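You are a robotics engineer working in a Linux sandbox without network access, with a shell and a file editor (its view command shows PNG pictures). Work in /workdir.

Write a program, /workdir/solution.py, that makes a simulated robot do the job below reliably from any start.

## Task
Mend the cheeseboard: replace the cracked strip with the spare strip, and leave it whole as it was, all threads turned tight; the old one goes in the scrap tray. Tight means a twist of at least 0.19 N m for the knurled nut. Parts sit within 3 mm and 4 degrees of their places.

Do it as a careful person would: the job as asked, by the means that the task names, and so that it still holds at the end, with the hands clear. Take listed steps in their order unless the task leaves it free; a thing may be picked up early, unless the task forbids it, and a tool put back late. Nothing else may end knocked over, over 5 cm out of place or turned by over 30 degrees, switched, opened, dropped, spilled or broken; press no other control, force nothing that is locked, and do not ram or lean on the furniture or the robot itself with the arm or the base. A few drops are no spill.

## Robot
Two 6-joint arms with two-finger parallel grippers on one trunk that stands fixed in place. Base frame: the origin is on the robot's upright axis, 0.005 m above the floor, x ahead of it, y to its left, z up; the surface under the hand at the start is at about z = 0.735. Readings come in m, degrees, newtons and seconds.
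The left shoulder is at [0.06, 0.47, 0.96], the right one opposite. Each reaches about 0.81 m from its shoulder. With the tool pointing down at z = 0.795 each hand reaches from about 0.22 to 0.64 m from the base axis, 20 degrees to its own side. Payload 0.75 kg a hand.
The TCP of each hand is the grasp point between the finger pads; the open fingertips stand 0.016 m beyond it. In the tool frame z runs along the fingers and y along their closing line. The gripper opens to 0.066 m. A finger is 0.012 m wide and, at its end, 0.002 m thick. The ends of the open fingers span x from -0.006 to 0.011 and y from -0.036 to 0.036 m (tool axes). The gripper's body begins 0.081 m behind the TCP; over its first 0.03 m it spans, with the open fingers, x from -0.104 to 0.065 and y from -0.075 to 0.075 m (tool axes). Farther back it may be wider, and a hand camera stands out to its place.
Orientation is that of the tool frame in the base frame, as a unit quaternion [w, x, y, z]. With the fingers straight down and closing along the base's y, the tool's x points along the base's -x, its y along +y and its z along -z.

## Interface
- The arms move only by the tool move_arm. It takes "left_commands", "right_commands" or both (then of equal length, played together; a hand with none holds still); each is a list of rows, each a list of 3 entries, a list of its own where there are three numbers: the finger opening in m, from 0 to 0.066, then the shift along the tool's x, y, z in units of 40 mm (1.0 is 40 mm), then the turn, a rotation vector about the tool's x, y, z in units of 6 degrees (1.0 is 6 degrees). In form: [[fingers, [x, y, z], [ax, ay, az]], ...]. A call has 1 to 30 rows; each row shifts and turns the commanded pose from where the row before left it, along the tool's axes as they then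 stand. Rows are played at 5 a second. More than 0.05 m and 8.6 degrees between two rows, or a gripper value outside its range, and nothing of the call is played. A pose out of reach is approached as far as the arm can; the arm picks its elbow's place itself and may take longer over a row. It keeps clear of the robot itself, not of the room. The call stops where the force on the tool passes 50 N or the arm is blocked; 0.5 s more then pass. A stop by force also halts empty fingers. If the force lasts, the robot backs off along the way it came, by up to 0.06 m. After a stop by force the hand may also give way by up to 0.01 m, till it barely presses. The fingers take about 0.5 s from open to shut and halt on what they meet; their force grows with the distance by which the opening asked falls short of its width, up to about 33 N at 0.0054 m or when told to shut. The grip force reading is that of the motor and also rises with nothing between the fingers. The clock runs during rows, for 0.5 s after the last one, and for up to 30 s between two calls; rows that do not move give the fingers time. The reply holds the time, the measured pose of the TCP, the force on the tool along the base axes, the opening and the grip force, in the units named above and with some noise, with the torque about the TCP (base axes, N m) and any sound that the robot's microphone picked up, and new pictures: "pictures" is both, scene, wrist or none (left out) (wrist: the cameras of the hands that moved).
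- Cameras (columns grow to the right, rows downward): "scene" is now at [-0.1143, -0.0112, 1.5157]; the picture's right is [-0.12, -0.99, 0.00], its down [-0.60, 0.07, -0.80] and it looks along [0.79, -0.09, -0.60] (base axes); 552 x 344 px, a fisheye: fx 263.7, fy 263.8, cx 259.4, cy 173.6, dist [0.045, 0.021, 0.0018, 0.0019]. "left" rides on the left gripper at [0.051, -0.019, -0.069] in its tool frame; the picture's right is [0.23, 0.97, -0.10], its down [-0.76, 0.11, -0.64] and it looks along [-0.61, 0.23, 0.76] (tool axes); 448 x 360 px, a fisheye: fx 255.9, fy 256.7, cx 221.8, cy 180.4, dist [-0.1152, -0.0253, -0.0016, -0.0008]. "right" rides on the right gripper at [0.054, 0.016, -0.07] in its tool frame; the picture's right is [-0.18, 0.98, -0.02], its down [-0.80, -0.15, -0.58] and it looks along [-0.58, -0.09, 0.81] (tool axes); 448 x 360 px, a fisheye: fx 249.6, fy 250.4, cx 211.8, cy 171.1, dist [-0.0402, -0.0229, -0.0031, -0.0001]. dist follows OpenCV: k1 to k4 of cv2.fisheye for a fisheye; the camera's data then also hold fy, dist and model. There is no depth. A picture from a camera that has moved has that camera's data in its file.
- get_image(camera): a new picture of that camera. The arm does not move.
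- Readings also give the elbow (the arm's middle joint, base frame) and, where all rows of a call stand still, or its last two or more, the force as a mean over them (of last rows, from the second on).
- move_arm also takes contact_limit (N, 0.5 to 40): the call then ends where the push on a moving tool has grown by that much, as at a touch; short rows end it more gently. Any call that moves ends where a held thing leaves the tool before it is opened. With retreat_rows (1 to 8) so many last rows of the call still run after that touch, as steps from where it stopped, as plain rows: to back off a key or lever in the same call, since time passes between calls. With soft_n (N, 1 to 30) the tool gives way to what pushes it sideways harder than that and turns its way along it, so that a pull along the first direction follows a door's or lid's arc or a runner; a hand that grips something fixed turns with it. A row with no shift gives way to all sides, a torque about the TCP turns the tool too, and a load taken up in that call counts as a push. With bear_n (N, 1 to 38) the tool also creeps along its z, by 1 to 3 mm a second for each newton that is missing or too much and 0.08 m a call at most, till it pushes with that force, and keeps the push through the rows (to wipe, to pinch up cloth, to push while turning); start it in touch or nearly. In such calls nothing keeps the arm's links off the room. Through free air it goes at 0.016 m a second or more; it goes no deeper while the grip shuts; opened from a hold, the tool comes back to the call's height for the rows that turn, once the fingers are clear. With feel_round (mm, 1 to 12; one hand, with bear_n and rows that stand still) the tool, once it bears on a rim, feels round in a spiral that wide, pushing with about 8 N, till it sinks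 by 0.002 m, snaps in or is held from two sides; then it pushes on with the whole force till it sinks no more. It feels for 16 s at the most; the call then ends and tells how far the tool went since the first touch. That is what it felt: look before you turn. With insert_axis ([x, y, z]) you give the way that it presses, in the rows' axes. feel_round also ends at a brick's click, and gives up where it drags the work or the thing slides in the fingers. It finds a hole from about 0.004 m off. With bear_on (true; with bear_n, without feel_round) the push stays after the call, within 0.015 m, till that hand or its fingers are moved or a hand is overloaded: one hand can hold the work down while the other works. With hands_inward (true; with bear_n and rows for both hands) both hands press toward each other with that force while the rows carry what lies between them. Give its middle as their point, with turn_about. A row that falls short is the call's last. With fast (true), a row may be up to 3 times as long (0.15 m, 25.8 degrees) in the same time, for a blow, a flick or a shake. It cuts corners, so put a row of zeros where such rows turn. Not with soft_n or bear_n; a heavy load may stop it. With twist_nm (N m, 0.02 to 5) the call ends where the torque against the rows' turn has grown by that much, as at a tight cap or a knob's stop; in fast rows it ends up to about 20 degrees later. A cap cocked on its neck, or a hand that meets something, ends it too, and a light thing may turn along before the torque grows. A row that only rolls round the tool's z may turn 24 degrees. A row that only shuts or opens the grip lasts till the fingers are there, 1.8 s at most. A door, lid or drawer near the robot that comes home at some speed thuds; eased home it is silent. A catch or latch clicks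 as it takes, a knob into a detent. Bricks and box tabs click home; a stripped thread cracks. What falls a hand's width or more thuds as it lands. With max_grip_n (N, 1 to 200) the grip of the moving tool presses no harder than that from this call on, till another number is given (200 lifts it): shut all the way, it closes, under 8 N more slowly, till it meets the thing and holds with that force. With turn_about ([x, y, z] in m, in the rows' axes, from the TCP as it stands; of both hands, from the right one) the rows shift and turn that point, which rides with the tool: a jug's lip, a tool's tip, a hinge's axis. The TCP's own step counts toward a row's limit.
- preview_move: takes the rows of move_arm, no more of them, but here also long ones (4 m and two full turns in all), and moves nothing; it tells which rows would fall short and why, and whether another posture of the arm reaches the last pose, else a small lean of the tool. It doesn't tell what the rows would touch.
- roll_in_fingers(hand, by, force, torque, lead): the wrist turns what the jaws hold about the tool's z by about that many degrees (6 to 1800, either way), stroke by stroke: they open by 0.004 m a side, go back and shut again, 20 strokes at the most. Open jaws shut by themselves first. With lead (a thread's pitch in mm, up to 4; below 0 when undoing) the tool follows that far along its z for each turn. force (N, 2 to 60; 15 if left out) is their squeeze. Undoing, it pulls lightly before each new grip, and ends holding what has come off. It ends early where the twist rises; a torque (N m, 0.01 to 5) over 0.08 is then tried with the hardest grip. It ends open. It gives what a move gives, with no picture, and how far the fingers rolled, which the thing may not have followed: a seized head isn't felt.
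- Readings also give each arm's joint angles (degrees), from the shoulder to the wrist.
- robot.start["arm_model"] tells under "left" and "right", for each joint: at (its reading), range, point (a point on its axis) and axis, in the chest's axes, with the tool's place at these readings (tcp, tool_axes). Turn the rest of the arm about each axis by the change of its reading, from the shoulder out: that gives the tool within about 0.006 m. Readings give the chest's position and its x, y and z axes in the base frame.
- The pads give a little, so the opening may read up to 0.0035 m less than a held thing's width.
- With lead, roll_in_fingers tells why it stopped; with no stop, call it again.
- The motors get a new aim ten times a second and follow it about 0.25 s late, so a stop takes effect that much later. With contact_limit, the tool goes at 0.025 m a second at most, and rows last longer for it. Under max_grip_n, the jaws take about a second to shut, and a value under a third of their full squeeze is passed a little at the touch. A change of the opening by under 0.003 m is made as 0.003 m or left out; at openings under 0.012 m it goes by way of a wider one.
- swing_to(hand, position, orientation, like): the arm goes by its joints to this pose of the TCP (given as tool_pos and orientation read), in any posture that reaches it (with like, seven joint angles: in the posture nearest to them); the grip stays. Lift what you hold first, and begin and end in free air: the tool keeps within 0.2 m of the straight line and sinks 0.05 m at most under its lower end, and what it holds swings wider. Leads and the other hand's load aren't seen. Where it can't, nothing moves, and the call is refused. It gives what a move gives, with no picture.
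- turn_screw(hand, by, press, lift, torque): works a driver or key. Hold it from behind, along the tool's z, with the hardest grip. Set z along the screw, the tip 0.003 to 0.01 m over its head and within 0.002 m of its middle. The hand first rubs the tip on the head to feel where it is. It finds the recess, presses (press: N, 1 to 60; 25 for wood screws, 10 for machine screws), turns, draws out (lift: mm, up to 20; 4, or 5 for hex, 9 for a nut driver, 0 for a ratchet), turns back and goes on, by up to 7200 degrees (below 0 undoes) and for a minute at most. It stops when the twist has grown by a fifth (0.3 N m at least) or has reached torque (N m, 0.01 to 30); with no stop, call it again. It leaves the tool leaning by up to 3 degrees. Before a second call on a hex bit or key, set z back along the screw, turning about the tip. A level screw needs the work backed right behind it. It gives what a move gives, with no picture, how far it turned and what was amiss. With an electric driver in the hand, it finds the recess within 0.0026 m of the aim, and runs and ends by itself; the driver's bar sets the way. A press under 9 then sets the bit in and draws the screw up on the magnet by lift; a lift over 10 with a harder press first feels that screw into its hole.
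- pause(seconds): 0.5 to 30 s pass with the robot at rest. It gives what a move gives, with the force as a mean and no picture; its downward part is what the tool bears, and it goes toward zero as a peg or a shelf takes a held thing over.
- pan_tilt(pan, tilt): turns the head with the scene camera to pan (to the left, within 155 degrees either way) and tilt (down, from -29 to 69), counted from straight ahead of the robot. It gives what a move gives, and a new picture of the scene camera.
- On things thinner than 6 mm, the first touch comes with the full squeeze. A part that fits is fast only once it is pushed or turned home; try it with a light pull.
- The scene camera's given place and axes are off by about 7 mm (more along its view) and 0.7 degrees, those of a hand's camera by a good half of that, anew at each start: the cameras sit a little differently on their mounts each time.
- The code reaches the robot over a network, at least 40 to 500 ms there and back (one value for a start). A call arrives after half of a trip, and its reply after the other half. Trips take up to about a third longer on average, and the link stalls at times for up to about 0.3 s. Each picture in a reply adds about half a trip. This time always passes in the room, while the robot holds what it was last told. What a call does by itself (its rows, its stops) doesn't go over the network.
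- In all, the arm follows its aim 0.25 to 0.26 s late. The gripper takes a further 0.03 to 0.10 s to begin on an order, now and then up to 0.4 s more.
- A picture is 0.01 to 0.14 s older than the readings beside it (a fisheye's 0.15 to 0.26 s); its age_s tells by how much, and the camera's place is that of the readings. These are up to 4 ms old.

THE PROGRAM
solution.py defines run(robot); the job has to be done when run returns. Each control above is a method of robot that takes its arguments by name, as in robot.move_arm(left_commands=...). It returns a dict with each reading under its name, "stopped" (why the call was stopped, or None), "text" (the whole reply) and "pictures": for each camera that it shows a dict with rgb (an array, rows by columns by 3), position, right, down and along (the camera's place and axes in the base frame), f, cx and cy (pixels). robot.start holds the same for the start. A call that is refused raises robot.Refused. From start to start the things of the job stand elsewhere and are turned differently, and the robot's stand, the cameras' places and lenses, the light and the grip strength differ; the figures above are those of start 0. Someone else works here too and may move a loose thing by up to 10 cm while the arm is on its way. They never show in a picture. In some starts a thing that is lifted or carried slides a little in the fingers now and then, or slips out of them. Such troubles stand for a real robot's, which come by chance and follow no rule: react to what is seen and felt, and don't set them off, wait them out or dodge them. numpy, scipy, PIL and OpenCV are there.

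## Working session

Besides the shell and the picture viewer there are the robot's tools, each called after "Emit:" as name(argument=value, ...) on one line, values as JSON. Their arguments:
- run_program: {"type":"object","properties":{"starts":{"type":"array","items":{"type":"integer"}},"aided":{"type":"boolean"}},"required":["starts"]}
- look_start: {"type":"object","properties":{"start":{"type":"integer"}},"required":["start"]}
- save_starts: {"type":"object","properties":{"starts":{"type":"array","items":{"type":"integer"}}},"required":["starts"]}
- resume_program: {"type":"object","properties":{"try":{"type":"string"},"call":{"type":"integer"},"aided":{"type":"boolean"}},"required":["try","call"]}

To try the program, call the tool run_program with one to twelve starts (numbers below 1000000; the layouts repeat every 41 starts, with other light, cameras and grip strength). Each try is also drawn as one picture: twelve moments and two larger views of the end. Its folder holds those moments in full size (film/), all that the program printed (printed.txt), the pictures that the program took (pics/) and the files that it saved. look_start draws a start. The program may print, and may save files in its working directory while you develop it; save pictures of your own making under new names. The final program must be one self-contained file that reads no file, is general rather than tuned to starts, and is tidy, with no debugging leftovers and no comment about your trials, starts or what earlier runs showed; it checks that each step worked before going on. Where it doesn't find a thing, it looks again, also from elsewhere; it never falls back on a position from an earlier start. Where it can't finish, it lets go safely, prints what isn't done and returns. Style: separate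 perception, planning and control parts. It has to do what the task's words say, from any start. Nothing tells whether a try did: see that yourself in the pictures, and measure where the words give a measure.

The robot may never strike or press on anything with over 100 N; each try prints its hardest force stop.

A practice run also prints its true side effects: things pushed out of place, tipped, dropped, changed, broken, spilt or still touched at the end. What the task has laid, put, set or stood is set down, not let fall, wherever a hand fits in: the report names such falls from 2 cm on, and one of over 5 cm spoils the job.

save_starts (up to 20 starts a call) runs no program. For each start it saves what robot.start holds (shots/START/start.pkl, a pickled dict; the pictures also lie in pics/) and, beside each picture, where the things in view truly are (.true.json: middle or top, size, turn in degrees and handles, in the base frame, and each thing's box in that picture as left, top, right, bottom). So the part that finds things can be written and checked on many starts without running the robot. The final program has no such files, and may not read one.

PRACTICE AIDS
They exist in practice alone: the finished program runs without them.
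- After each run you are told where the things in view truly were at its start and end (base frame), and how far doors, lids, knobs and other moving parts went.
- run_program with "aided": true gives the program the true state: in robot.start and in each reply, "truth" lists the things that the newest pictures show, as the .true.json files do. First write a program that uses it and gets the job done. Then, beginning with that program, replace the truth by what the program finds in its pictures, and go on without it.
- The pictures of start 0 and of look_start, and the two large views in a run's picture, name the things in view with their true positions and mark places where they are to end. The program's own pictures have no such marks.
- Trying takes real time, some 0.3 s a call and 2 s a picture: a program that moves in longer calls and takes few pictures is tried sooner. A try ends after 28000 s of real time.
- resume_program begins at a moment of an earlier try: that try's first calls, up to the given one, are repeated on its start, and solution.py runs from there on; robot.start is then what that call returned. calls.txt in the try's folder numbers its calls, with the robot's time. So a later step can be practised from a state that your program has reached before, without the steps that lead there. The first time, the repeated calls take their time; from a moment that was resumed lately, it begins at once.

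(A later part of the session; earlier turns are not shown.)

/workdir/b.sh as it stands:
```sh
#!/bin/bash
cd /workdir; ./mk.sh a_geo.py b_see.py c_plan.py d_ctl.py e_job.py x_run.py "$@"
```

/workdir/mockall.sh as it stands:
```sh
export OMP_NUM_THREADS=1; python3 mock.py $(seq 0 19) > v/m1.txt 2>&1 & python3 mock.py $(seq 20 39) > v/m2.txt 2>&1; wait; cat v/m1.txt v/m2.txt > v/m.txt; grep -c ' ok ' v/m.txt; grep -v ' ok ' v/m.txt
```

```bash
cd /workdir && cat src/e_job.py
```

```text
from d_ctl import *


class Hand(Arm):
    """An arm that looks, picks parts up and sets them down."""

    held, face, calibrated = None, 0, False

    @property
    def hold(self):
        """The tool's pose in the frame of the held part."""
        return inverse(self.world.pose(self.held)) @ self.pose

    def picture(self):
        self.play([self.command], pictures="wrist")
        self.check_grip()
        picture = Picture(self.side, self.reply["pictures"][self.side])
        if not self.calibrated:
            self.world.fit_fingers(picture)
            self.calibrated = True
        return picture

    def look(self, targets=None, jogged=True):
        if jogged:
            self.world.jog_board()
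        self.world.take_in(self.picture(), self.held, targets)

    def check_grip(self):
        if self.held and self.opening < 14 * MM:
            name, self.held = self.held, None
            self.world.drop(name)
            raise Trouble(f"the {name} slipped out")

    def expect(self, fine, what):
        self.check_grip()
        if not fine:
            raise Trouble(f"the {self.side} hand was stopped in its {what}")

    def travel(self, goal):
        self.anchor()
        self.expect(self.move(*plan_way(self.world, self.side, goal, self.held)), "travel")

    def rest(self):
        if apart(self.pose, rest_pose(self.side))[0] > 0.04:
            self.travel(rest_pose(self.side))

    def lift(self, height):
        self.expect(self.move(raised(self.world, self.side, self.pose, height), step=0.008, learn=0), "lift")

    def approach(self, goal, *targets):
        """Go to a pose, and see from there that things are still in their places."""
        self.travel(goal)
        self.look(targets)

    def settle(self, goal, within):
        """Come down onto a pose, again and again until the hand is true enough."""
        for _ in range(4):
            miss = (self.pose - goal)[:3, 3]
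            if np.linalg.norm(miss[:2]) < within and abs(miss[2]) < 1.5 * MM:
                return
            self.hop(goal, 0.7)

    def shut_on(self, name):
        opening, width = self.fingers, size_of(name, self.world.face(name))[1] * self.world.scale
        self.grip(0.0)
        if not width - 4.5 * MM < self.opening < width + 2 * MM:
            self.grip(opening)
            raise Trouble(f"the fingers did not shut on the {name}")

    def take_over(self, name):
        """Note that a part now rides between the fingers, which have centred and straightened it."""
        self.held, self.face = name, self.world.face(name)
        middle = shift(z=-HEIGHT[name] * self.world.scale / 2)
        local = inverse(self.pose) @ self.world.pose(name) @ middle
        local[1, 3] = 0
        if not name.endswith("nut"):
            local[:3, :3] = rot(np.cross(local[:3, 0], unit(local[:3, 0] * (1, 0, 1)))) @ local[:3, :3]
        elif not self.face:
            local = local @ turn(z=heading(inverse(local)))
        self.world.put(name, self.side, local @ inverse(middle), spread(0.3, 0.3, 0.7, 0.5))

    def pick_up(self, name, grips):
        """Take a part that stands free by one of these grips."""
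        world = self.world
        self.fingers = WIDE_OPEN if size_of(name, world.face(name))[1] > 25 * MM else OPEN
        grip = plan_grip(world, self.side, name, grips)
        for height in (75 * MM, 35 * MM):
            self.approach(shift(z=height) @ world.pose(name) @ grip, name)
        goal = world.pose(name) @ grip
        self.expect(self.move(shift(z=25 * MM) @ goal, goal, step=0.008), "way down")
        self.settle(goal, 1.5 * MM)
        self.look([])
        self.shut_on(name)
        self.take_over(name)
        self.lift(15 * MM)
        self.look()

    def lower(self, gap):
        """Let the held part down until it bears on something about that far below."""
        start = self.pose[2, 3]
        self.expect(self.move(shift(z=-gap) @ self.pose, step=0.004, learn=0), "way down")
        for extra in np.arange(1, 7) * 2.5 * MM:
            before = self.pose[2, 3]
            self.expect(self.slide((0, 0, -2.5 * MM)), "way down")
            if before - self.pose[2, 3] < 1 * MM and self.pose[2, 3] - (start - gap - extra) > 2.5 * MM:
                break
        self.slide((0, 0, 2.5 * MM))

    def release(self):
        name, self.held = self.held, None
        self.grip(WIDE_OPEN if self.opening > 30 * MM else OPEN)
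        return name

    def set_down(self, rest, *targets):
        """Set the held part down in a resting pose."""
        world = self.world
        self.approach(shift(z=60 * MM) @ rest @ self.hold, *targets)
        self.expect(self.move(*(shift(z=z * MM) @ rest @ self.hold for z in (50, 10)), step=0.008), "way down")
        self.lower(world.pose(self.held)[2, 3] - rest[2, 3])
        name = self.release()
        world.lay(name, *world.place(name), spread(1, 0.7, 0.3, 0.7))
        self.lift(55 * MM)
        self.look()


class Fitter(Hand):
    """The hand that takes the board apart and puts it together."""

    def outward(self, distance):
        """A level shift away from the shoulder.

        Friction on the rods bends the soft arm outward in a push and inward in a pull,
        so a strip that is led on the other side of its bores cannot wedge itself.
        """
        return shift(*unit((self.pose[:3, 3] - self.links.shoulder)[:2]) * distance)

    def pull_off(self, name):
        """Take the top strip and draw it off the rods."""
        world, free = self.world, self.world.overlap(name) + 15 * MM
        self.fingers = OPEN
        grip = fitting_grip(world, name)
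        self.approach(shift(z=free) @ world.pose(name) @ grip, "cradle")
        self.expect(self.move(*(shift(z=z) @ world.pose(name) @ grip for z in (free - 10 * MM, 0)), step=0.01), "way down")
        self.look()
        goal = world.pose(name) @ grip
        self.settle(goal, 1 * MM)
        self.shut_on(name)
        self.take_over(name)
        self.expect(self.move(shift(z=free) @ self.outward(0.5 * MM) @ goal, step=0.005, learn=0), "lift")
        self.look()

    def aim(self, goal_of, within):
        """Bring the held part over a pose, looking at both before each correction."""
        bores = [(x, 0, -HEIGHT[self.held]) for x in ((0,) if self.held.endswith("nut") else (-ROD_X, ROD_X))]
        for k in range(6):
            self.hop(goal_of() @ self.hold, 0.7 if k < 2 else 0.4)
            self.look(jogged=False)
            miss = apply(self.world.pose(self.held), bores) - apply(goal_of(), bores)
            self.note("aim", miss.ravel() / MM)
            if np.linalg.norm(miss[:, :2], axis=1).max() < within * (1 + 0.15 * k) and miss[:, 2].min() > -2 * MM:
                return

    def enter_rods(self):
        """Get both bores of the held strip over the rods, after a look from aside, where it doesn't hide them."""
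        world, name = self.world, self.held
        free = world.overlap(name)
        for x, y in np.array([(0, 0), (0, 0), (-1.7, 0), (1.7, 0), (0, 1.7), (0, -1.7)]) * MM:
            self.approach(world.seat(name) @ shift(30 * MM, -40 * MM, free + 18 * MM) @ self.hold, "cradle")
            self.expect(self.move(world.seat(name) @ shift(z=free + 15 * MM) @ self.hold), "approach")
            self.aim(lambda: world.seat(name) @ shift(x, y, free + 3 * MM), 0.6 * MM)
            gap = world.off_seat(name)[2] - free
            self.slide(*[(0, 0, -z) for z in np.linspace(0, gap + 6 * MM, 6)[1:]])
            self.look()
            tops = apply(inverse(world.seat(name)) @ world.pose(name), [(-ROD_X, 0, 0), (ROD_X, 0, 0)])
            self.note("depths", (free - tops[:, 2]) / MM)
            if tops[:, 2].max() < free - 3 * MM:
                return
        raise Trouble(f"the {name} does not go onto the rods")

    def slide_home(self):
        """Lead the held strip down the rods and leave it in its seat."""
        world, name = self.world, self.held
        inward = [0.6, 1.5, 0, 2.5, -1, 3.5]
        while (rise := self.rise_of(name)) > 11 * MM:
            if not inward:
                raise Trouble(f"the {name} jams on the rods")
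            goal = shift(z=rise - 10 * MM) @ self.outward(-inward[0] * MM) @ world.seat(name) @ self.hold
            self.expect(self.move(goal, step=0.004, learn=0), "way down")
            self.note("down", world.off_seat(name) / MM)
            if self.rise_of(name) > rise - 3 * MM:
                del inward[0]
                self.lift(4 * MM)
                self.anchor()
                self.look()
            elif self.rise_of(name) <= 11 * MM:
                self.look()
        self.lower(rise)
        world.put_on_rods(self.release())
        self.lift(world.overlap(name))
        self.look()

    def rise_of(self, name):
        return self.world.off_seat(name)[2]

    def sweep(self, strokes, azimuth, above=0.0, **options):
        """Swing the hand round a nut to an azimuth, following the thread if the fingers are shut."""
        world, start, rise = self.world, strokes.azimuth_of(self.pose), self.rise_of(strokes.name) + above
        lead = 0 if self.fingers else PITCH * world.scale / (2 * np.pi)
        fast = strokes.tilt > -10 * DEG and not options and abs(azimuth - start) > 60 * DEG
        azimuths = np.linspace(start, azimuth, 2 + int(abs(azimuth - start) / ((15 if fast else 7.5) * DEG)))
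        azimuths = np.r_[azimuths[1:-1], azimuth + np.array([0.5, 0.15, 0]) * (azimuths[-2] - azimuth)]
        path = [world.joints_for(self.side, strokes.tool(a, rise + lead * (a - start))) for a in azimuths]
        done = self.track(path, 0 if lead else 0.7, **({"fast": True} if fast else options))
        if lead:
            world.put_on_rods(strokes.name, rise + lead * (strokes.azimuth_of(self.pose) - start))
        return done

    def come_to_nut(self, strokes, azimuth):
        self.fingers = OPEN
        self.approach(strokes.tool(azimuth, 28 * MM), "cradle")
        goal = strokes.tool(azimuth, self.rise_of(strokes.name))
        self.expect(self.move(shift(z=18 * MM) @ goal, goal, step=0.008), "way down")

    def grip_nut(self, strokes, azimuth):
        """Take a new grip on a nut that is between the fingers."""
        self.grip(OPEN)
        self.anchor()
        self.expect(self.sweep(strokes, azimuth, 5 * MM), "swing")
        self.look()
        self.settle(strokes.tool(azimuth, self.rise_of(strokes.name)), 1.5 * MM)
        self.shut_on(strokes.name)

    def comes_off(self, name):
        """Pull lightly on a held nut, and see whether it leaves the rod or the board comes along."""
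        start, rise = self.pose, self.rise_of(name)
        self.move(raised(self.world, self.side, start, 8 * MM), step=0.003, learn=0)
        for _ in range(10):
            lifted = self.pose[2, 3] - start[2, 3]
            if lifted > 3 * MM:
                seen = self.world.rise_under_pull(self.picture(), name)
                self.note("pull", _, "rise", rise / MM, "seen", seen / MM, "hand", lifted / MM)
                if seen > max(self.world.overlap(name) + 1.5 * MM, rise + 4 * MM):
                    return True
                if seen - rise < min(3 * MM, lifted - 2.5 * MM) or lifted > 12 * MM:
                    break
            self.expect(self.slide((0, 0, 3 * MM)), "pull")
        self.move(start, step=0.003, learn=0)
        return False

    def unscrew(self, strokes):
        """Turn a nut off its rod, and end holding it."""
        world, name = self.world, strokes.name
        self.come_to_nut(strokes, strokes.first)
        turns = (THREAD - self.rise_of(name) / world.scale) / PITCH
        for _ in range(int(11 * 2 * np.pi / strokes.span)):
            self.grip_nut(strokes, strokes.first)
            self.expect(self.sweep(strokes, strokes.last), "turn")
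            turns -= strokes.span / (2 * np.pi)
            if turns < 0:
                self.take_over(name)
                if self.comes_off(name):
                    self.lift(8 * MM)
                    return
                turns = 0.7
                self.leave_on_rod()
        raise Trouble(f"the {name} does not come off")

    def leave_on_rod(self):
        self.world.put_on_rods(self.held, self.rise_of(self.held))
        self.held = None

    def start_thread(self, strokes):
        """Set the held nut on its rod and turn it until the thread has caught."""
        world, name = self.world, self.held
        free, pressed = world.overlap(name), 3.5 * MM

        def over(azimuth, rise):
            return world.seat(name) @ shift(z=rise) @ turn(z=azimuth - heading(self.hold))

        def swing(azimuths, rise, learn):
            self.expect(self.move(*(over(azimuth, rise) @ self.hold for azimuth in azimuths), learn=learn), "turn")

        azimuths = np.linspace(strokes.first, strokes.last, 2 + int(strokes.span / (23 * DEG)))
        self.approach(over(strokes.last, free + 15 * MM) @ self.hold, "cradle")
        for _ in range(4):
            self.aim(lambda: over(strokes.last, free + 2.5 * MM), 0.5 * MM)
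            self.slide(*[(0, 0, -z) for z in np.linspace(0, self.rise_of(name) - pressed, 6)[1:]])
            swing(azimuths[-2::-1], pressed, 0)
            self.look()
            self.note("turned", self.rise_of(name) / MM)
            if not self.comes_off(name):
                self.leave_on_rod()
                return
            swing(azimuths, free + 12 * MM, 0.7)
        raise Trouble(f"the {name} does not catch the thread")

    def twist(self, name):
        """The torque against tightening, about the axis of a nut."""
        lever = self.pose[:3, 3] - self.world.pose(name)[:3, 3]
        return self.reply[self.side + "_ft_torque"][2] + np.cross(lever, self.reply[self.side + "_wrist_force"])[2]

    def draw_tight(self, strokes):
        """Turn a seated nut on in small steps; give the highest twist beyond the arm's own friction."""
        start = strokes.middle + 20 * DEG
        self.grip_nut(strokes, start)
        self.grip(OPEN)
        for azimuth in (start + 12 * DEG, start):
            self.sweep(strokes, azimuth)
        idle, highest = self.twist(strokes.name), 0.0
        self.shut_on(strokes.name)
        for count in range(1, 9):
            if not self.sweep(strokes, start - 6 * DEG * count):
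                break
            highest = max(highest, self.twist(strokes.name) - idle)
            self.note("tight", idle, self.twist(strokes.name) - idle)
            if count >= 3 and highest > 1.7 * TIGHT:
                break
        return highest

    def screw_down(self, strokes):
        """Run a nut that is between the fingers down its rod and tighten it."""
        name, tries = strokes.name, 0
        for _ in range(int(10 * 2 * np.pi / strokes.span)):
            self.grip_nut(strokes, strokes.last)
            if self.sweep(strokes, strokes.first, twist_nm=0.14):
                continue
            twist, tries = self.draw_tight(strokes), tries + 1
            self.grip(OPEN)
            self.look()
            self.note("seated", self.rise_of(name) / MM)
            if twist > TIGHT * (1.3 if tries < 4 else 1) and self.rise_of(name) < 2.5 * MM:
                self.lift(25 * MM)
                return twist
            if tries == 5:
                break
        raise Trouble(f"the {name} does not get tight")

    def back_off(self):
        """After trouble, leave a nut on its rod and rise clear of the work."""
        name = self.held
        if name and name.endswith("nut") and self.world.is_on_rods(name, -2 * MM):
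            self.leave_on_rod()
        if not self.held:
            self.grip(max(self.fingers, OPEN))
        near = np.linalg.norm((self.pose - self.world.pose("board"))[:2, 3]) < 0.15
        clear = self.world["bench"][0] + (ROD_TOP * self.world.scale + HEIGHT.get(self.held, 0) + 0.02 if near else 0.1)
        if self.pose[2, 3] < clear:
            self.lift(clear - self.pose[2, 3])


# ======================================================================================
# The job
# ======================================================================================

class Job:
    """The steps of the repair. Each one goes on from whatever state it finds, so it can be repeated."""

    HEAD_VIEWS = (10, 50), (28, 58), (-12, 44)

    def __init__(self, robot):
        self.robot, self.world = robot, World(robot.start)
        self.left, self.right = (Fitter(robot, self.world, side) for side in ("left", "right"))
        self.unplaced = set(self.world.lost)

    def use(self, hand):
        """Get the other hand out of the way."""
        (self.right if hand is self.left else self.left).rest()
        return hand

    def seek(self, hand, name):
        """Look at a thing from well above; if it is lost, from several sides of where it should be."""
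        if not self.use(hand).held:
            hand.fingers = WIDE_OPEN
        for view in plan_views(self.world, hand.side, self.world.middle(name)):
            if name not in self.world.lost:
                return hand.approach(view, name)
            hand.travel(view)
            if self.world.search(hand.picture(), name):
                return

    def find_lost(self):
        world = self.world
        for view in (None, *self.HEAD_VIEWS):
            names = world.lost - self.unplaced
            if view and world.lost:
                self.use(self.left).rest()
                reply = self.robot.pan_tilt(pan=view[0], tilt=view[1])
                names = world.spot(Picture("scene", reply["pictures"]["scene"]))
                self.unplaced -= set(names)
            if "cradle" not in self.unplaced:
                for name in [name for name in world.things if name in names]:
                    self.seek(self.right if world.middle(name)[1] < -0.08 else self.left, name)
        if world.lost:
            raise Trouble("cannot find the " + ", ".join(sorted(world.lost)))

    def survey(self, name):
        """See the board from several sides, which also shows how the arms and their cameras truly sit."""
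        self.seek(self.right, name)
        for aside in (0, 30):
            self.use(self.left).approach(plan_close_view(self.world, aside), name)

    def park(self):
        world, left = self.world, self.left
        left.set_down(plan_parking(world, left.held, left.hold, left.face))

    def take_off(self, name):
        left = self.use(self.left)
        if self.world.is_fitted(name) and name.endswith("nut"):
            left.unscrew(Strokes(self.world, name))
        elif self.world.is_fitted(name):
            left.pull_off(name)
        elif not left.held:
            left.pick_up(name, free_grips(self.world, "left", name, self.world.face(name)))

    def set_aside(self, name):
        self.take_off(name)
        self.park()

    def in_tray(self, name):
        world = self.world
        corners = apply(inverse(world.pose("tray")) @ world.pose(name), part_points(world, name))
        return world.things[name].parent == "bench" and np.all(np.abs(corners[:, :2]) < np.array(TRAY_HALF) * world.scale)

    def into_tray(self, hand):
        return plan_scrap(self.world, hand.side, hand.held, hand.hold, hand.face)

    def scrap(self, name):
        """Bring a strip to the tray; where the left hand cannot reach that, by way of the bench and the right hand."""
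        world, left, right = self.world, self.left, self.right

        def right_grip():
            return plan_grip(world, "right", name, free_grips(world, "right", name, world.face(name)))

        if world.is_fitted(name) or not (right.held or self.in_tray(name) or possible(right_grip)):
            self.take_off(name)
        if left.held and possible(lambda: self.into_tray(left)):
            left.set_down(self.into_tray(left), "tray")
        elif left.held:
            left.set_down(plan_relay(world, name, left.hold, left.face))
        if not right.held and not self.in_tray(name):
            self.use(right).pick_up(name, free_grips(world, "right", name, world.face(name)))
        if right.held:
            right.set_down(self.into_tray(right), "tray")
        if not self.in_tray(name):
            raise Trouble(f"the {name} is not in the tray")

    def fetch(self, name):
        """Take a part with the grip that fitting it needs, if need be after moving it to where there is room."""
        world, left = self.world, self.left
        if name.endswith("nut"):
            tilt = Strokes(world, name).tilt
            grips = [grip_pose(azimuth * DEG, tilt, DEPTH[name]) for azimuth in range(0, 360, 15)]
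        else:
            grips = [fitting_grip(world, name)]
        if not left.held and not possible(lambda: plan_grip(world, "left", name, grips)):
            self.take_off(name)
        if left.held:
            self.park()
        if world.face(name):
            raise Trouble(f"the {name} lies on its side")
        left.pick_up(name, grips)

    def fit_strip(self, name):
        left = self.use(self.left)
        if not self.world.is_fitted(name):
            self.fetch(name)
            left.enter_rods()
            left.slide_home()

    def fit_nut(self, name):
        left, strokes = self.use(self.left), Strokes(self.world, name)
        if self.world.is_fitted(name):
            left.come_to_nut(strokes, strokes.last)
        else:
            self.fetch(name)
            left.start_thread(strokes)
        print(f"The {name} is tight, at {left.screw_down(strokes):.2f} N m.")

    def inspect(self, name):
        """See that the scrapped strip lies in the tray and every other part sits in its place."""
        world, left = self.world, self.left
        self.seek(self.right, "tray")
        if not self.in_tray(name):
            self.scrap(name)
        self.use(left).approach(plan_close_view(world, 0), "cradle")
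        for part in SEAT.keys() - {name}:
            if not world.is_fitted(part) or np.linalg.norm(world.off_seat(part)) > 3 * MM:
                raise Trouble(f"the {part} is not in its place")

    def steps(self):
        nuts = "near nut", "far nut"
        return ([(self.survey, "cradle")]
                + [(self.set_aside, name) for name in (*nuts, "handle", "maple")]
                + [(self.scrap, "cracked")]
                + [(self.fit_strip, name) for name in ("spare", "maple", "handle")]
                + [(self.fit_nut, name) for name in nuts]
                + [(self.inspect, "cracked")])

    def attempt(self, step, name):
        self.world.trusted.clear()
        for tries_left in range(5, -1, -1):
            try:
                if tries_left < 5:
                    self.left.back_off()
                    self.right.back_off()
                self.find_lost()
                return step(name)
            except (Trouble, self.robot.Refused) as trouble:
                if not tries_left:
                    raise Trouble(trouble) from trouble
                print(f"Trying again, as {trouble}.")

    def withdraw(self):
        """Set down whatever the hands still hold, and take them clear of the work."""
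        for hand in sorted((self.left, self.right), key=lambda hand: hand.pose[2, 3]):
            try:
                hand.back_off()
                if hand.held:
                    self.park() if hand is self.left else hand.set_down(self.into_tray(hand), "tray")
                hand.rest()
            except (Trouble, self.robot.Refused) as trouble:
                print(f"The {hand.side} hand could not withdraw, as {trouble}.")


def possible(plan):
    try:
        plan()
    except Trouble:
        return False
    return True


def run(robot):
    job = Job(robot)
    steps = job.steps()
    try:
        while steps:
            job.attempt(*steps[0])
            del steps[0]
        print("The board is mended and the cracked strip is in the tray.")
    except Trouble as trouble:
        undone = ", ".join(f"{step.__name__.replace('_', ' ')} ({name})" for step, name in steps)
        print(f"Stopped, as {trouble}. Not done: {undone}.")
    job.withdraw()
```

```bash
cd /workdir && cat src/a_geo.py src/d_ctl.py src/c_plan.py
```

```text
"""Mend the cheeseboard: swap the cracked strip for the spare and tighten both nuts.

The file has five parts: geometry, perception, planning, control and the job itself.
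Lengths are in metres and angles in radians unless a name says otherwise.
"""

import copy
import itertools

import cv2
import numpy as np
from scipy.spatial import cKDTree
from scipy.spatial.transform import Rotation

MM = 1e-3
DEG = np.pi / 180


class Trouble(Exception):
    """A step could not be done or could not be confirmed."""


# ======================================================================================
# Geometry
# ======================================================================================

def unit(v):
    v = np.asarray(v, float)
    return v / (np.linalg.norm(v, axis=-1, keepdims=True) + 1e-12)


def rot(vector):
    return cv2.Rodrigues(np.array(vector, float))[0]


def rotvec(R):
    return Rotation.from_matrix(R[:3, :3]).as_rotvec()


def pose(R=np.eye(3), p=(0, 0, 0)):
    T = np.eye(4)
    T[:3, :3], T[:3, 3] = R[:3, :3], p
    return T


def shift(x=0.0, y=0.0, z=0.0):
    return pose(p=(x, y, z))


def turn(x=0.0, y=0.0, z=0.0):
    return pose(rot((x, y, z)))


def nudge(twist):
    return pose(rot(twist[3:]), twist[:3])


def inverse(T):
    return pose(T[:3, :3].T, -T[:3, :3].T @ T[:3, 3])


def apply(T, points):
    return np.asarray(points) @ T[:3, :3].T + T[:3, 3]


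def heading(T):
    return np.arctan2(T[1, 0], T[0, 0])


def wrap(angle, period=2 * np.pi):
    return (angle + period / 2) % period - period / 2


def between(A, B, share):
    w = rotvec(A[:3, :3].T @ B[:3, :3])
    return pose(A[:3, :3] @ rot(w * share), A[:3, 3] + share * (B[:3, 3] - A[:3, 3]))


def apart(A, B):
    """Distance and angle between two poses."""
    D = inverse(A) @ B
    return np.linalg.norm(D[:3, 3]), np.linalg.norm(rotvec(D))


def read_pose(reply, side):
    w, x, y, z = reply[side + "_orientation"]
    return pose(Rotation.from_quat([x, y, z, w]).as_matrix(), reply[side + "_tool_pos"])


class Linkage:
    """An arm as swing, shoulder, elbow, forearm roll, wrist bend and tool roll."""

    LOW = np.array([-174.5, -90, 3.5, -174.5, 7, -174.5]) * DEG
    HIGH = np.array([174.5, 81, 165, 174.5, 125.5, 174.5]) * DEG
    EASE = np.array([7, 6, 13.5, 7, 7, 5.5]) * DEG

    def __init__(self, start, side):
        model = start["arm_model"][side]
        joints = np.array([model["point"][i] for i in (1, 3, 5)] + [model["tcp"]])
        self.shoulder = joints[0] + start["chest position"]
        self.upper, self.fore, self.hand = np.linalg.norm(np.diff(joints, axis=0), axis=1)

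    def frames(self, q):
        elbow = shift(*self.shoulder) @ turn(z=q[0]) @ turn(y=q[1]) @ shift(z=self.upper)
        wrist = elbow @ turn(y=q[2]) @ shift(z=self.fore) @ turn(z=q[3])
        return elbow, wrist, wrist @ turn(y=q[4]) @ shift(z=self.hand) @ turn(z=q[5])

    def forward(self, q):
        return self.frames(q)[2]

    def solve(self, T):
        """Joint angles with the elbow up and the wrist bent forward."""
        w = T[:3, 3] - self.hand * T[:3, 2] - self.shoulder
        a, b = self.upper, self.fore
        elbow = np.arccos(np.clip((w @ w - a * a - b * b) / (2 * a * b), -1, 1))
        lift = np.arctan2(np.hypot(w[0], w[1]), w[2]) - np.arctan2(b * np.sin(elbow), a + b * np.cos(elbow))
        swing = np.arctan2(w[1], w[0])
        R = (turn(z=swing) @ turn(y=lift + elbow))[:3, :3].T @ T[:3, :3]
        return np.array([swing, lift, elbow, np.arctan2(R[1, 2], R[0, 2]),
                         np.arccos(np.clip(R[2, 2], -1, 1)), np.arctan2(R[2, 1], -R[2, 0])])

    def leeway(self, q):
        """How far each joint is from the nearer end of its range."""
        return np.minimum(q - self.LOW, self.HIGH - q)

    def loads(self, q):
        """Rough torque of the arm's own weight on each joint, in N m."""
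        elbow, wrist, tool = self.frames(q)
        s, e, w = self.shoulder, elbow[:3, 3], wrist[:3, 3]
        hand = 9 * 0.08 * tool[:3, 2]
        fore = hand + 14 * (w - e)
        upper = fore + 25 * (e - s)
        axes = elbow[:3, 1], elbow[:3, 1], wrist[:3, 2], wrist[:3, 1]
        return np.array([0, *(a[1] * m[0] - a[0] * m[1] for a, m in zip(axes, (upper, fore, hand, hand))), 0])
from c_plan import *


# ======================================================================================
# Control
# ======================================================================================

class Arm:
    """Moves one tool to true poses, making up for the friction in each joint."""

    def __init__(self, robot, world, side):
        self.robot, self.world, self.side = robot, world, side
        self.links = world.links[side]
        self.reply = robot.start
        self.command = read_pose(robot.start, side)
        self.fingers = 0.066
        self.offset = np.zeros(6)
        self.adrift = True

    @property
    def q(self):
        return self.world.q[self.side]

    @property
    def pose(self):
        return self.world.pose(self.side)

    @property
    def opening(self):
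        return self.world.opening[self.side]

    def lead(self, q, way):
        """How far the aim has to lead each joint to keep it moving one way."""
        loads = self.links.loads(q)
        sag = np.array([0, 0.09, 0.3, 0, 0.05, 0]) + np.array([0, 0.151, 0, 0.6, 0.54, 0]) * loads
        friction = np.array([0.17, 0.47 + 0.073 * abs(loads[1]), 0.4, 0.17, 0.25, 0.17])
        return self.offset + (way * friction - sag) * DEG

    def play(self, commands, **options):
        """Send commanded poses as rows of move_arm; tell whether they ran without a stop."""
        aims = [self.command]
        for goal in commands:
            distance, angle = apart(aims[-1], goal)
            count = int(max(distance / 0.048, angle / (8.4 * DEG)) / (3 if options.get("fast") else 1)) + 1
            aims += [between(aims[-1], goal, (k + 1) / count) for k in range(count)]
        for first in range(0, len(aims) - 1, 30):
            some = aims[first:first + 31]
            steps = [inverse(a) @ b for a, b in zip(some, some[1:])]
            rows = [[float(self.fingers), (step[:3, 3] / 0.04).round(7).tolist(),
                     (rotvec(step) / (6 * DEG)).round(7).tolist()] for step in steps]
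            self.reply = self.robot.move_arm(**{self.side + "_commands": rows}, **options)
            self.command = some[-1]
            self.world.read(self.reply)
            if self.reply["stopped"] or "out of reach" in self.reply["text"]:
                self.command, self.adrift = self.links.forward(self.q), True
            if self.reply["stopped"]:
                return False
        return True

    def anchor(self):
        """Set the commanded pose afresh. Rows only add to it, and the robot shifts it at stops and touches."""
        command = self.links.forward(np.clip(self.q + self.lead(self.q, 0), self.links.LOW, self.links.HIGH))
        x, y, z, w = Rotation.from_matrix(command[:3, :3]).as_quat().tolist()
        try:
            self.reply = self.robot.swing_to(hand=self.side, position=command[:3, 3].tolist(),
                                             orientation=[w, x, y, z], like=self.reply[self.side + "_joint angles"])
        except self.robot.Refused:
            return
        self.world.read(self.reply)
        self.command, self.adrift = command, bool(self.reply["stopped"])

    def track(self, path, learn=0.7, **options):
        """Lead the joints through a list of joint readings."""
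        if self.adrift:
            self.anchor()
        commands, aim, at, way = [], self.links.solve(self.command), self.q, np.zeros(6)
        for q in path:
            moving = np.abs(q - at) > 0.03 * DEG
            way = np.where(moving, np.sign(q - at), way)
            at = np.where(moving | (way * (q - at) > 0), q, at)
            aim = np.where(way != 0, at + self.lead(q, way), aim)
            commands.append(self.links.forward(np.clip(aim, self.links.LOW, self.links.HIGH)))
        for command in commands[::-1]:
            distance, angle = apart(command, commands[-1])
            if distance > 15 * MM or angle > 0.3 * DEG:
                break
            command[:3, :3] = commands[-1][:3, :3]
        done = self.play(commands, **options)
        if done and not self.adrift:
            self.offset = np.clip(self.offset + learn * np.abs(way) * (at - self.q), -2.5 * DEG, 2.5 * DEG)
        return done

    def move(self, *goals, step=0.025, **options):
        return self.track(plan_line(self.world, self.side, self.pose, goals, step), **options)

    def hop(self, goal, learn):
        target, *above = (self.world.joints_for(self.side, shift(z=z * MM) @ goal) for z in (0, 12, 8, 5, 2.5))
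        way = np.where(target - above[0] > -0.05 * DEG, 1, -1)
        self.track([above[0] - 0.4 * DEG * way] * 2 + [above[0] - 0.15 * DEG * way, *above, target], learn)

    def slide(self, *steps, **options):
        return self.play([shift(*step) @ self.command for step in steps], **options)

    def grip(self, opening, **options):
        self.fingers = opening
        self.play([self.command], **options)
from b_see import *


# ======================================================================================
# Planning
# ======================================================================================

PINCH = np.array([5.5, 0, 15]) * MM
DEPTH = {"cracked": 13 * MM, "spare": 13 * MM, "maple": 13 * MM, "handle": 10 * MM,
         "near nut": 7.5 * MM, "far nut": 7.5 * MM}
OPEN, WIDE_OPEN = 40 * MM, 64 * MM
DETOURS = np.array([0, 8, 20, 45, 90, 150]) * MM
PEDESTAL = np.array([(-0.1, -0.08, -0.2), (0.12, 0.08, 0.04)])
SIGN = {"left": 1, "right": -1}


def grip_pose(azimuth, tilt, depth):
    """The tool's pose in the frame of a part. A positive tilt has the camera on top."""
    return shift(z=-depth) @ turn(z=azimuth) @ turn(y=-tilt) @ turn(x=np.pi) @ shift(*-PINCH)


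def rest_pose(side):
    """Where a hand waits, out of the other one's way and of the head's view."""
    return shift(0.28, 0.3 * SIGN[side], 1.1) @ grip_pose(-135 * DEG * SIGN[side], 0, 0)


def reaches(world, side, tool, rise):
    """Whether the arm has this pose, and the one above it, well within its range."""
    links = world.links[side]
    return all(np.all(links.leeway(world.joints_for(side, shift(z=z) @ tool)) > links.EASE) for z in (0, rise))


def raised(world, side, tool, height):
    """A pose that much higher, drawn in toward the shoulder as far as the arm's length demands."""
    inward = unit((world.links[side].shoulder - tool[:3, 3])[:2])
    for distance in np.linspace(0, height, 20):
        goal = shift(*inward * distance, height) @ tool
        if world.joints_for(side, goal)[2] > 10 * DEG:
            break
    return goal


def fitting_grip(world, name):
    """The most upright grip with which the left hand can take a strip along the rods."""
    for lean in range(0, 30, 2):
        grip = shift(x=min(4 + 1.25 * lean, 19) * MM) @ grip_pose(0, (12 + lean) * DEG, DEPTH[name])
        if reaches(world, "left", world.seat(name) @ grip, world.overlap(name) + 20 * MM):
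            return grip
    raise Trouble(f"the seat of the {name} is out of reach")


class Strokes:
    """How the left hand turns a nut: its tilt, and the azimuths between which it can sweep."""

    def __init__(self, world, name):
        self.world, self.name, plans = world, name, []
        for tilt in np.arange(0, -49, -8) * DEG:
            first, before = None, None
            for azimuth in np.arange(-360, 361, 6) * DEG:
                tool = world.seat(name) @ grip_pose(azimuth, tilt, DEPTH[name])
                q = world.joints_for("left", tool)
                if not reaches(world, "left", tool, 25 * MM):
                    first = None
                elif first is None or np.abs(q - before).max() > 30 * DEG:
                    first = azimuth
                elif azimuth - first > 50 * DEG:
                    plans.append((min(azimuth - first, 240 * DEG) * (1 + 0.6 * tilt), azimuth - first, tilt, first))
                before = q
        if not plans:
            raise Trouble(f"the {name} is out of reach")
        _, self.span, self.tilt, self.first = max(plans)
        self.middle, self.last = self.first + self.span / 2, self.first + self.span

    def tool(self, azimuth, rise):
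        return self.world.seat(self.name) @ shift(z=rise) @ grip_pose(azimuth, self.tilt, DEPTH[self.name])

    def azimuth_of(self, tool):
        return self.middle + wrap(heading(inverse(self.world.seat(self.name)) @ tool) - self.middle)


def hand_points(opening=OPEN):
    """Points on the open fingers, the camera and the gripper's body."""
    share = np.linspace(0, 1, 7)[:, None, None]
    fingers = [(c[2] * share + c[3:6] * (1 - share)).reshape(-1, 3) for c in finger_corners(opening)]
    boxes = (((-45, -75, -111), (65, 75, -81)), ((35, -32, -81), (67, 32, -55)), ((-104, -25, -135), (-60, 25, -92)))
    return np.vstack(fingers + [Block(np.array(a) * MM, np.array(b) * MM, 15 * MM).lines[:, :3] for a, b in boxes])


def part_points(world, name):
    return Block(*bounds_of(name), 10 * MM).lines[:, :3] * world.scale


def obstacles(world, but):
    """Boxes round the things and the robot's own body, as the way into a frame and two corners."""
    boxes = [(inverse(world.pose(name)), *bounds_of(name) * world.scale) for name in world.things if name not in but]
    pedestals = [(shift(*-links.shoulder), *PEDESTAL) for links in world.links.values()]
    return boxes + pedestals + [(np.eye(4), OWN_BASE.low, OWN_BASE.high)]


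def clearance(points, boxes):
    gaps = []
    for back, low, high in boxes:
        local = apply(back, points)
        gaps.append(np.linalg.norm(local - np.clip(local, low, high), axis=1).min())
    return min(gaps)


def plan_line(world, side, start, goals, step=0.025):
    """Joint readings along straight lines through the goals, easing in at the end."""
    links, path = world.links[side], [world.joints_for(side, start)]
    for goal in goals:
        first, last = path[-1], world.joints_for(side, goal)
        distance, angle = apart(start, goal)[0], np.abs(last - first).max()
        count = int(max(distance / step, angle / (8 * DEG))) + 1
        shares = list(np.arange(1, count + 1) / count)
        if goal is goals[-1] and (distance / count > 5 * MM or angle / count > 3 * DEG):
            shares[-1:] = [1 - 0.45 / count, 1 - 0.15 / count, 1]
        for share in shares:
            T = world.tool_at(side, first + share * (last - first))
            T[:3, 3] = start[:3, 3] + share * (goal[:3, 3] - start[:3, 3])
            path.append(world.joints_for(side, T))
        start = goal
    leeway = links.leeway(np.array(path))
    if np.any(leeway < np.minimum(0, leeway[0] - DEG)) or np.abs(np.diff(path, axis=0)).max() > 45 * DEG:
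        raise Trouble(f"the {side} arm cannot follow a path")
    return path[1:]


def plan_way(world, side, goal, held):
    """The lowest way up, across and down that keeps the hand and its load clear of everything."""
    start, points, boxes = world.pose(side), hand_points(), obstacles(world, (held,))
    if held:
        points = np.vstack([points, apply(inverse(start) @ world.pose(held), part_points(world, held))])
    level = max(start[2, 3], goal[2, 3])
    ups, overs = ([raised(world, side, T, z - T[2, 3]) for z in np.unique([T[2, 3], *(level + DETOURS)])]
                  for T in (start, goal))
    routes = [route for up, over in sorted(itertools.product(ups, overs), key=lambda e: e[0][2, 3] + e[1][2, 3])
              for route in ([up, over], [up, pose(up, (up[0, 3], *over[1:3, 3])), over])]
    best, way = 0.5, None
    for route in routes:
        try:
            tools = [world.tool_at(side, q) for q in plan_line(world, side, route[0], route[1:])]
        except Trouble:
            continue
        ease = min(clearance(apply(T, points), boxes)
                   / min(20 * MM, *(10 * MM + 0.1 * np.linalg.norm((T - end)[:3, 3]) for end in (start, goal)))
                   for T in tools)
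        if ease > best:
            best, way = ease, route
        if best >= 1:
            break
    if way is None:
        raise Trouble(f"the {side} hand has no clear way")
    return [T for T in way if min(apart(T, start)[0], apart(T, goal)[0]) > MM] + [goal]


def roomiest(world, name, options, ground, enough):
    """Of some resting poses, each with a grip for each arm, the first that has the most room."""
    boxes, hand, part = obstacles(world, (name, ground)), hand_points(), part_points(world, name)

    def room(option):
        rest, grips = option
        points = np.vstack([part] + [apply(grip, hand) for grip in grips.values()])
        return min(clearance(apply(rest, points), boxes), enough)

    def feasible(side, tool):
        elbow, wrist, _ = world.links[side].frames(world.joints_for(side, tool))
        forearm = np.linspace(elbow[:3, 3], wrist[:3, 3], 20)
        return reaches(world, side, tool, 75 * MM) and clearance(forearm, boxes) > 45 * MM

    for rest, grips in sorted(options, key=room, reverse=True):
        if room((rest, grips)) < 4 * MM:
            break
        if all(feasible(side, rest @ grip) for side, grip in grips.items()):
            return rest, grips
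    raise Trouble(f"there is no room for the {name}")


def bench_rests(world, name, face):
    """Resting poses on the bench in front of the cradle."""
    return [world.pose("cradle") @ shift(x * MM, y * MM) @ turn(z=yaw * DEG) @ lying(name, face, world.scale)
            for yaw in (0, -10, 10) for x in range(-50, 300, 20) for y in range(-90, -156 + 2 * abs(yaw), -5)]


def plan_parking(world, name, grip, face):
    """Where a held part can wait: on the mat or, failing that, on the bench."""
    mat, scale = world.pose("mat"), world.scale
    if name.endswith("nut"):
        places = [(x, y, yaw) for x in (-115, 115, -80, 80) for y in range(25, -116, -14) for yaw in range(0, 360, 30)]
    else:
        places = [(x, y, 0) for y in (*range(40, -121, -5), 45, 50, 55) for x in (0, 25, -25, 45, -45)]
    rests = [mat @ shift(x * MM * scale, y * MM * scale, MAT_TOP * scale) @ turn(z=yaw * DEG) @ lying(name, face, scale)
             for x, y, yaw in places]
    try:
        return roomiest(world, name, [(rest, {"left": grip}) for rest in rests], "mat", 16 * MM)[0]
    except Trouble:
        return roomiest(world, name, [(rest, {"left": grip}) for rest in bench_rests(world, name, face)], None, 16 * MM)[0]


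def plan_relay(world, name, grip, face):
    """Where on the bench the left hand can leave a strip for the right hand."""
    grips = {"left": grip, "right": free_grips(world, "right", name, face)[0]}
    rests = [rest for rest in bench_rests(world, name, face) if abs(rest[1, 3]) < 0.15]
    rests.sort(key=lambda rest: abs(rest[1, 3]) // 0.04)
    return roomiest(world, name, [(rest, grips) for rest in rests], None, 20 * MM)[0]


def plan_scrap(world, side, name, grip, face):
    """How a held strip goes into the tray."""
    floor = world.pose("tray") @ shift(z=LEVEL["tray"] * world.scale)
    rests = [floor @ shift(x * MM, y * MM) @ turn(z=yaw) @ lying(name, face, world.scale)
             for y in (0, 12, -12) for x in (0, 8, -8) for yaw in (0, np.pi)]
    rests.sort(key=lambda rest: apart(rest, world.pose(name))[1].round(2))
    return roomiest(world, name, [(rest, {side: grip}) for rest in rests], "tray", 10 * MM)[0]


def free_grips(world, side, name, face):
    """Grips from above on a part that rests on some face, the best first."""
    top = inverse(lying(name, face, world.scale)) @ shift(z=size_of(name, face)[2] * world.scale)
    if name.endswith("nut"):
        return [top @ grip_pose(azimuth * DEG, tilt * DEG, NUT_RADIUS if face % 2 else DEPTH[name])
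                for tilt in (0, 20, -20, 40) for azimuth in range(0, 360, 180 if face % 2 else 15)]
    azimuths = (0, np.pi)[::SIGN[side]]
    return [top @ turn(z=azimuth) @ shift(x=along * MM) @ grip_pose(0, tilt * DEG, DEPTH[name])
            for along in (-12, 20, -45, 45) for azimuth in azimuths for tilt in (25, 10, 40, -10, -30)]


def plan_grip(world, side, name, grips):
    """Of some grips on a part that stands free, the first that has room."""
    rest = world.pose(name)
    if name.endswith("nut"):
        grips = sorted(grips, key=lambda grip: np.abs(world.joints_for(side, rest @ grip)[[3, 5]]).sum())
    ground = world.ground(world.middle(name))
    return roomiest(world, name, [(rest, {side: grip}) for grip in grips], ground, 16 * MM)[1][side]


def plan_views(world, side, point):
    """Poses from which a hand's camera looks down on a point, each from another side."""
    boxes, hand, home = obstacles(world, world.group(side)), hand_points(WIDE_OPEN), rest_pose(side)[:2, 3]
    for azimuth, tilt, height in ((-95, 22, 0.29), (-170, 0, 0.2), (-130, 15, 0.29), (-225, -10, 0.29)):
        aslant = turn(z=SIGN[side] * azimuth * DEG) @ shift(x=height * np.tan((22 - tilt) * DEG), z=height)
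        view = shift(*point[:2]) @ world.pose("bench") @ aslant @ grip_pose(0, tilt * DEG, 0)
        for share in np.arange(0, 1, 0.1):
            tool = shift(*share * (home - view[:2, 3])) @ view
            if reaches(world, side, tool, 0) and clearance(apply(tool, hand), boxes) > 40 * MM:
                yield tool
                break


def plan_close_view(world, aside):
    """A pose from which the left hand's camera sees the whole board from near by, up to so many degrees aside."""
    for tilt, azimuth in itertools.product((25, 35, 45), range(aside, -1, -5)):
        view = world.seat("handle") @ shift(0, -aside * MM, (70 - 0.8 * aside) * MM) @ grip_pose(azimuth * DEG, tilt * DEG, 0)
        if reaches(world, "left", view, 0):
            return view
    raise Trouble("the board is out of reach")
```

```bash
cd /workdir && ./b.sh && time bash mockall.sh
```

```text
40
real	5m23.013s
user	10m34.686s
sys	0m0.373s
```

```bash
cd /workdir && cat src/x_run.py; cat lg.py; cat v/tw.py; cat v/ent.py
```

```text
from e_job import *
import sys, pickle, traceback, copy, base64, zlib, time
np.set_printoptions(precision=2,suppress=True,linewidth=220)
CHECK=None
OUT=[]
def say(*a): OUT.append(' '.join(f'{x:.2f}' if isinstance(x,float) else str(x) for x in a))
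def v6(T): return np.r_[T[:3,3]*1000,rotvec(T)/DEG]
class Rec:
    def __init__(s,robot):
        s._r=robot; s.start=robot.start; s.Refused=robot.Refused; s.log=[('start',{},robot.start)]; s.base=0
    @property
    def n(s): return s.base+len(s.log)-1
    def __getattr__(s,n):
        def f(**k):
            r=getattr(s._r,n)(**k); s.log.append((n,k,r))
            if r.get('stopped'): say('   STOP',s.n,r['stopped'])
            ex=[l for l in r['text'].split('\n') if not l.startswith(('left_','right_','chest','head','clock','taken','left joints allow','right joints allow'))]
            if any(ex): say('   TEXT',s.n,ex)
            return r
        return f
def overlay(W,pic,k=2):
    im=cv2.resize(pic.rgb[...,::-1],None,fx=k,fy=k,interpolation=cv2.INTER_CUBIC)
    o=W.outline(pic,W.known) if W.known else {}
    for j,(n,rows) in enumerate(o.items()):
        if len(rows):
            for u in W.drawn(pic,{n:rows})[1]: cv2.circle(im,tuple(int(round(a*16)) for a in (u+.5)*k-.5),16,[(0,255,0),(255,255,0),(255,0,255),(0,255,255)][j%4],-1,cv2.LINE_AA,4)
    return im
TN={'cradle':'board cradle','board':'rod strip','cracked':'cracked strip','spare':'spare strip','maple':'maple board strip','handle':'handle strip','near nut':'knurled nut','far nut':'knurled nut','mat':'repair parts board','tray':'scrap tray'}
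def true_of(W,r,name):
    c=[t for t in r.get('truth') or [] if t['name']==TN[name] and 'centre' in t]
    p=W.pose(name)[:3,3]
    return min(c,key=lambda t:np.linalg.norm(p-t['centre'])) if c else None
def note(self,*a):
    r=self.reply; s=self.side; say(self.robot.n,*a,'| F',r[s+'_wrist_force'],r[s+'_ft_torque'],'w',round(r[s+'_grip_width']*1000,1))
Hand.note=note
_take=World.take_in; CUR=[None]
def take_in(W,p,held,target=None):
    R=CUR[0]; r=R.log[-1][2]; n=R.n; t0=time.process_time()
    try: return _take(W,p,held,target)
    finally:
        dt=time.process_time()-t0
        sup=[(k,W.support(p,k)) for k in W.known if W.things[k].parent not in('board','cradle')]
        say(n,'t',round(r['clock']),f'look{p.camera[0]} {dt:.1f}s',target or '',' '.join(f'{k[:6]}:{v:.2f}' for k,v in sup if v==v),'| hold %s'%v6(inverse(W.pose(held))@W.pose(p.camera)@shift(*PINCH)@turn(x=np.pi)) if held else '')
        ex=[]
        for k in W.things:
            t=true_of(W,r,k)
            if t and k in HEIGHT:
                d=(W.middle(k)-t['centre'])/MM
                if np.abs(d).max()>9 or t['tilt']>1 or k==held: ex.append(f"{k} d{d.round()} tilt{t['tilt']} yaw{t['yaw']}")
        if ex: say('      truth',*ex)
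        cv2.imwrite(f'o{n:03d}.jpg',overlay(W,p))
World.take_in=take_in
_find=World.find
def find(W,p,name,*a_,**k):
    a=W.middle(name); ok=_find(W,p,name,*a_,**k)
    cv2.imwrite(f'o{CUR[0].n:03d}.jpg',overlay(W,p))
    say('   find',p.camera,name,ok,'moved',(W.middle(name)-a)/MM,'yaw %.0f face %d'%(heading(W.pose(name))/DEG,W.face(name)),'support %.2f'%W.support(p,name) if ok else '','scale %.3f'%W.scale); return ok
World.find=find
import builtins
def print(*a):
    say('PRINT',*a); builtins.print(*a)
    if str(a[0]).startswith('Trying'): say(' '.join(f'{x.name}:{x.lineno}' for x in traceback.extract_tb(sys.exc_info()[2])))
EV=[]; DEPTH_=[0]
def _rec(cls,name,args):
    f=getattr(cls,name)
    def g(s,*a,**k):
        if not DEPTH_[0] and CUR[0] is not None: EV.append((CUR[0].n,name,args(s,*a,**k)))
        DEPTH_[0]+=1
        try: return f(s,*a,**k)
        finally: DEPTH_[0]-=1
    setattr(cls,name,g)
_rec(World,'take_in',lambda s,p,h,t=None:(p.camera,h,t)); _rec(World,'search',lambda s,p,t:(p.camera,None,t)); _rec(World,'spot',lambda s,p:()); _rec(World,'lay',lambda s,n,*a:(n,)); _rec(World,'lose',lambda s,n:(n,))
_rec(World,'put_on_rods',lambda s,n,rise=None:(n,None if rise is None else rise-s.off_seat(n)[2])); _rec(Hand,'take_over',lambda s,n:(n,s.side))
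def state(J):
    W=J.world
    return dict(W={k:v for k,v in W.__dict__.items() if k not in('things','links')},things={k:{a:b for a,b in t.__dict__.items() if a!='solids'} for k,t in W.things.items()},
      arms=[{k:v for k,v in a.__dict__.items() if k not in('robot','world','links','reply')} for a in (J.left,J.right)],J={k:v for k,v in J.__dict__.items() if k not in('robot','world','left','right')},n=J.robot.n)
def restore(J,S):
    W=J.world; W.__dict__.update(S['W']); J.__dict__.update(S['J']); J.robot.base=S['n']
    for k,d in S['things'].items(): W.things[k]=Thing(k,d['parent'],d['anchor'],d['local']); W.things[k].__dict__.update(d)
    for a,d in zip((J.left,J.right),S['arms']): a.__dict__.update(d)
def experiment(J,i): return False
def run(robot):
    R=CUR[0]=Rec(robot); J=Job(R); first=0; checks={}
    try:
        if CHECK:
            first,S=pickle.loads(zlib.decompress(base64.b64decode(CHECK))); restore(J,S)
        for i,(f,*a) in enumerate(J.steps()):
            if i<first: continue
            checks[i]=pickle.dumps((i,state(J))); say('=== step',i,f.__name__,*a,'call',R.n,'t',R.log[-1][2].get('clock'))
            if experiment(J,i): break
            J.attempt(f,*a)
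        else: J.withdraw()
        print('end',R.n)
    except Exception: say(traceback.format_exc()); print('step',i,traceback.format_exc().split('\n')[-2])
    finally:
        pickle.dump(R.log,open('log.pkl','wb')); pickle.dump(EV,open('events.pkl','wb')); pickle.dump(checks,open('checks.pkl','wb')); open('out.txt','w').write('\n'.join(OUT)+'\n')
import sys,pickle,numpy as np
sys.path.insert(0,'src')
from a_geo import *
np.set_printoptions(precision=1,suppress=True,linewidth=220)
d,a,b=sys.argv[1],int(sys.argv[2]),int(sys.argv[3]); names=sys.argv[4:]
log=pickle.load(open(f'runs/{d}/log.pkl','rb'))
import re
base=int(re.search(r'call (\d+)',open(f'runs/{d}/out.txt').readline()).group(1))
for n in range(a,min(b+1,base+len(log))):
    f,k,r=log[n-base]; s='right' if 'right_commands' in k else 'left'; T=read_pose(r,s)
    rows=k.get(s+'_commands',[])
    print(n,s[0],len(rows),T[:3,3]*1000,'tilt %.1f'%(np.degrees(np.arccos(-T[2,2]))),'F',r[s+'_wrist_force'],r[s+'_ft_torque'],'w',round(r[s+'_grip_width']*1000,1),*[(t['centre'],t['yaw'],t['tilt']) for t in r.get('truth',[]) if any(x in t['name'] for x in names) and 'centre' in t and r.get('pictures')])
import sys,pickle,numpy as np
sys.path.insert(0,'/workdir/src')
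from a_geo import *
np.set_printoptions(precision=1,suppress=True,linewidth=220)
d,a,b=sys.argv[1],int(sys.argv[2]),int(sys.argv[3])
log=pickle.load(open(f'/workdir/runs/{d}/log.pkl','rb'))
for n in range(a,b+1):
    f,k,r=log[n]; s='left'; T=read_pose(r,s); rows=k.get(s+'_commands',[])
    print(n,f[:2],len(rows),'F'*('fast' in k),'pinch',apply(T,[.0055,0,.015])*1000,'az %.1f tilt %.1f'%(heading(T)/DEG,np.degrees(np.arccos(-T[2,2]))),r[s+'_wrist_force'],r[s+'_ft_torque'],'w',round(r[s+'_grip_width']*1000,1),r[s+'_grip_force'],'STOP'*bool(r['stopped']),*[(t['centre'],t['yaw']) for t in r.get('truth',[]) if t['name'] in ('rod strip',) and r.get('pictures')])
import re,sys,glob,numpy as np
np.set_printoptions(precision=1,suppress=True,linewidth=200)
offs=[(0,0),(0,0),(1.2,0),(-1.2,0),(0,1.2),(0,-1.2)]
for f in sorted(sum([glob.glob(f'/workdir/runs/{a}*/out.txt') for a in sys.argv[1:]],[])):
    s=''; 
    for l in open(f):
        if l.startswith('=== step') and 'fit_strip' in l: s+=' | '+l.split()[4][:2]+':'
        if ' depths ' in l:
            d=np.array(re.search(r'\[(.*?)\]',l).group(1).split(),float); s+='+' if d.min()>3 else 'h' if d.max()>3 else '.'
    print(f.split('/')[3],s)
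```

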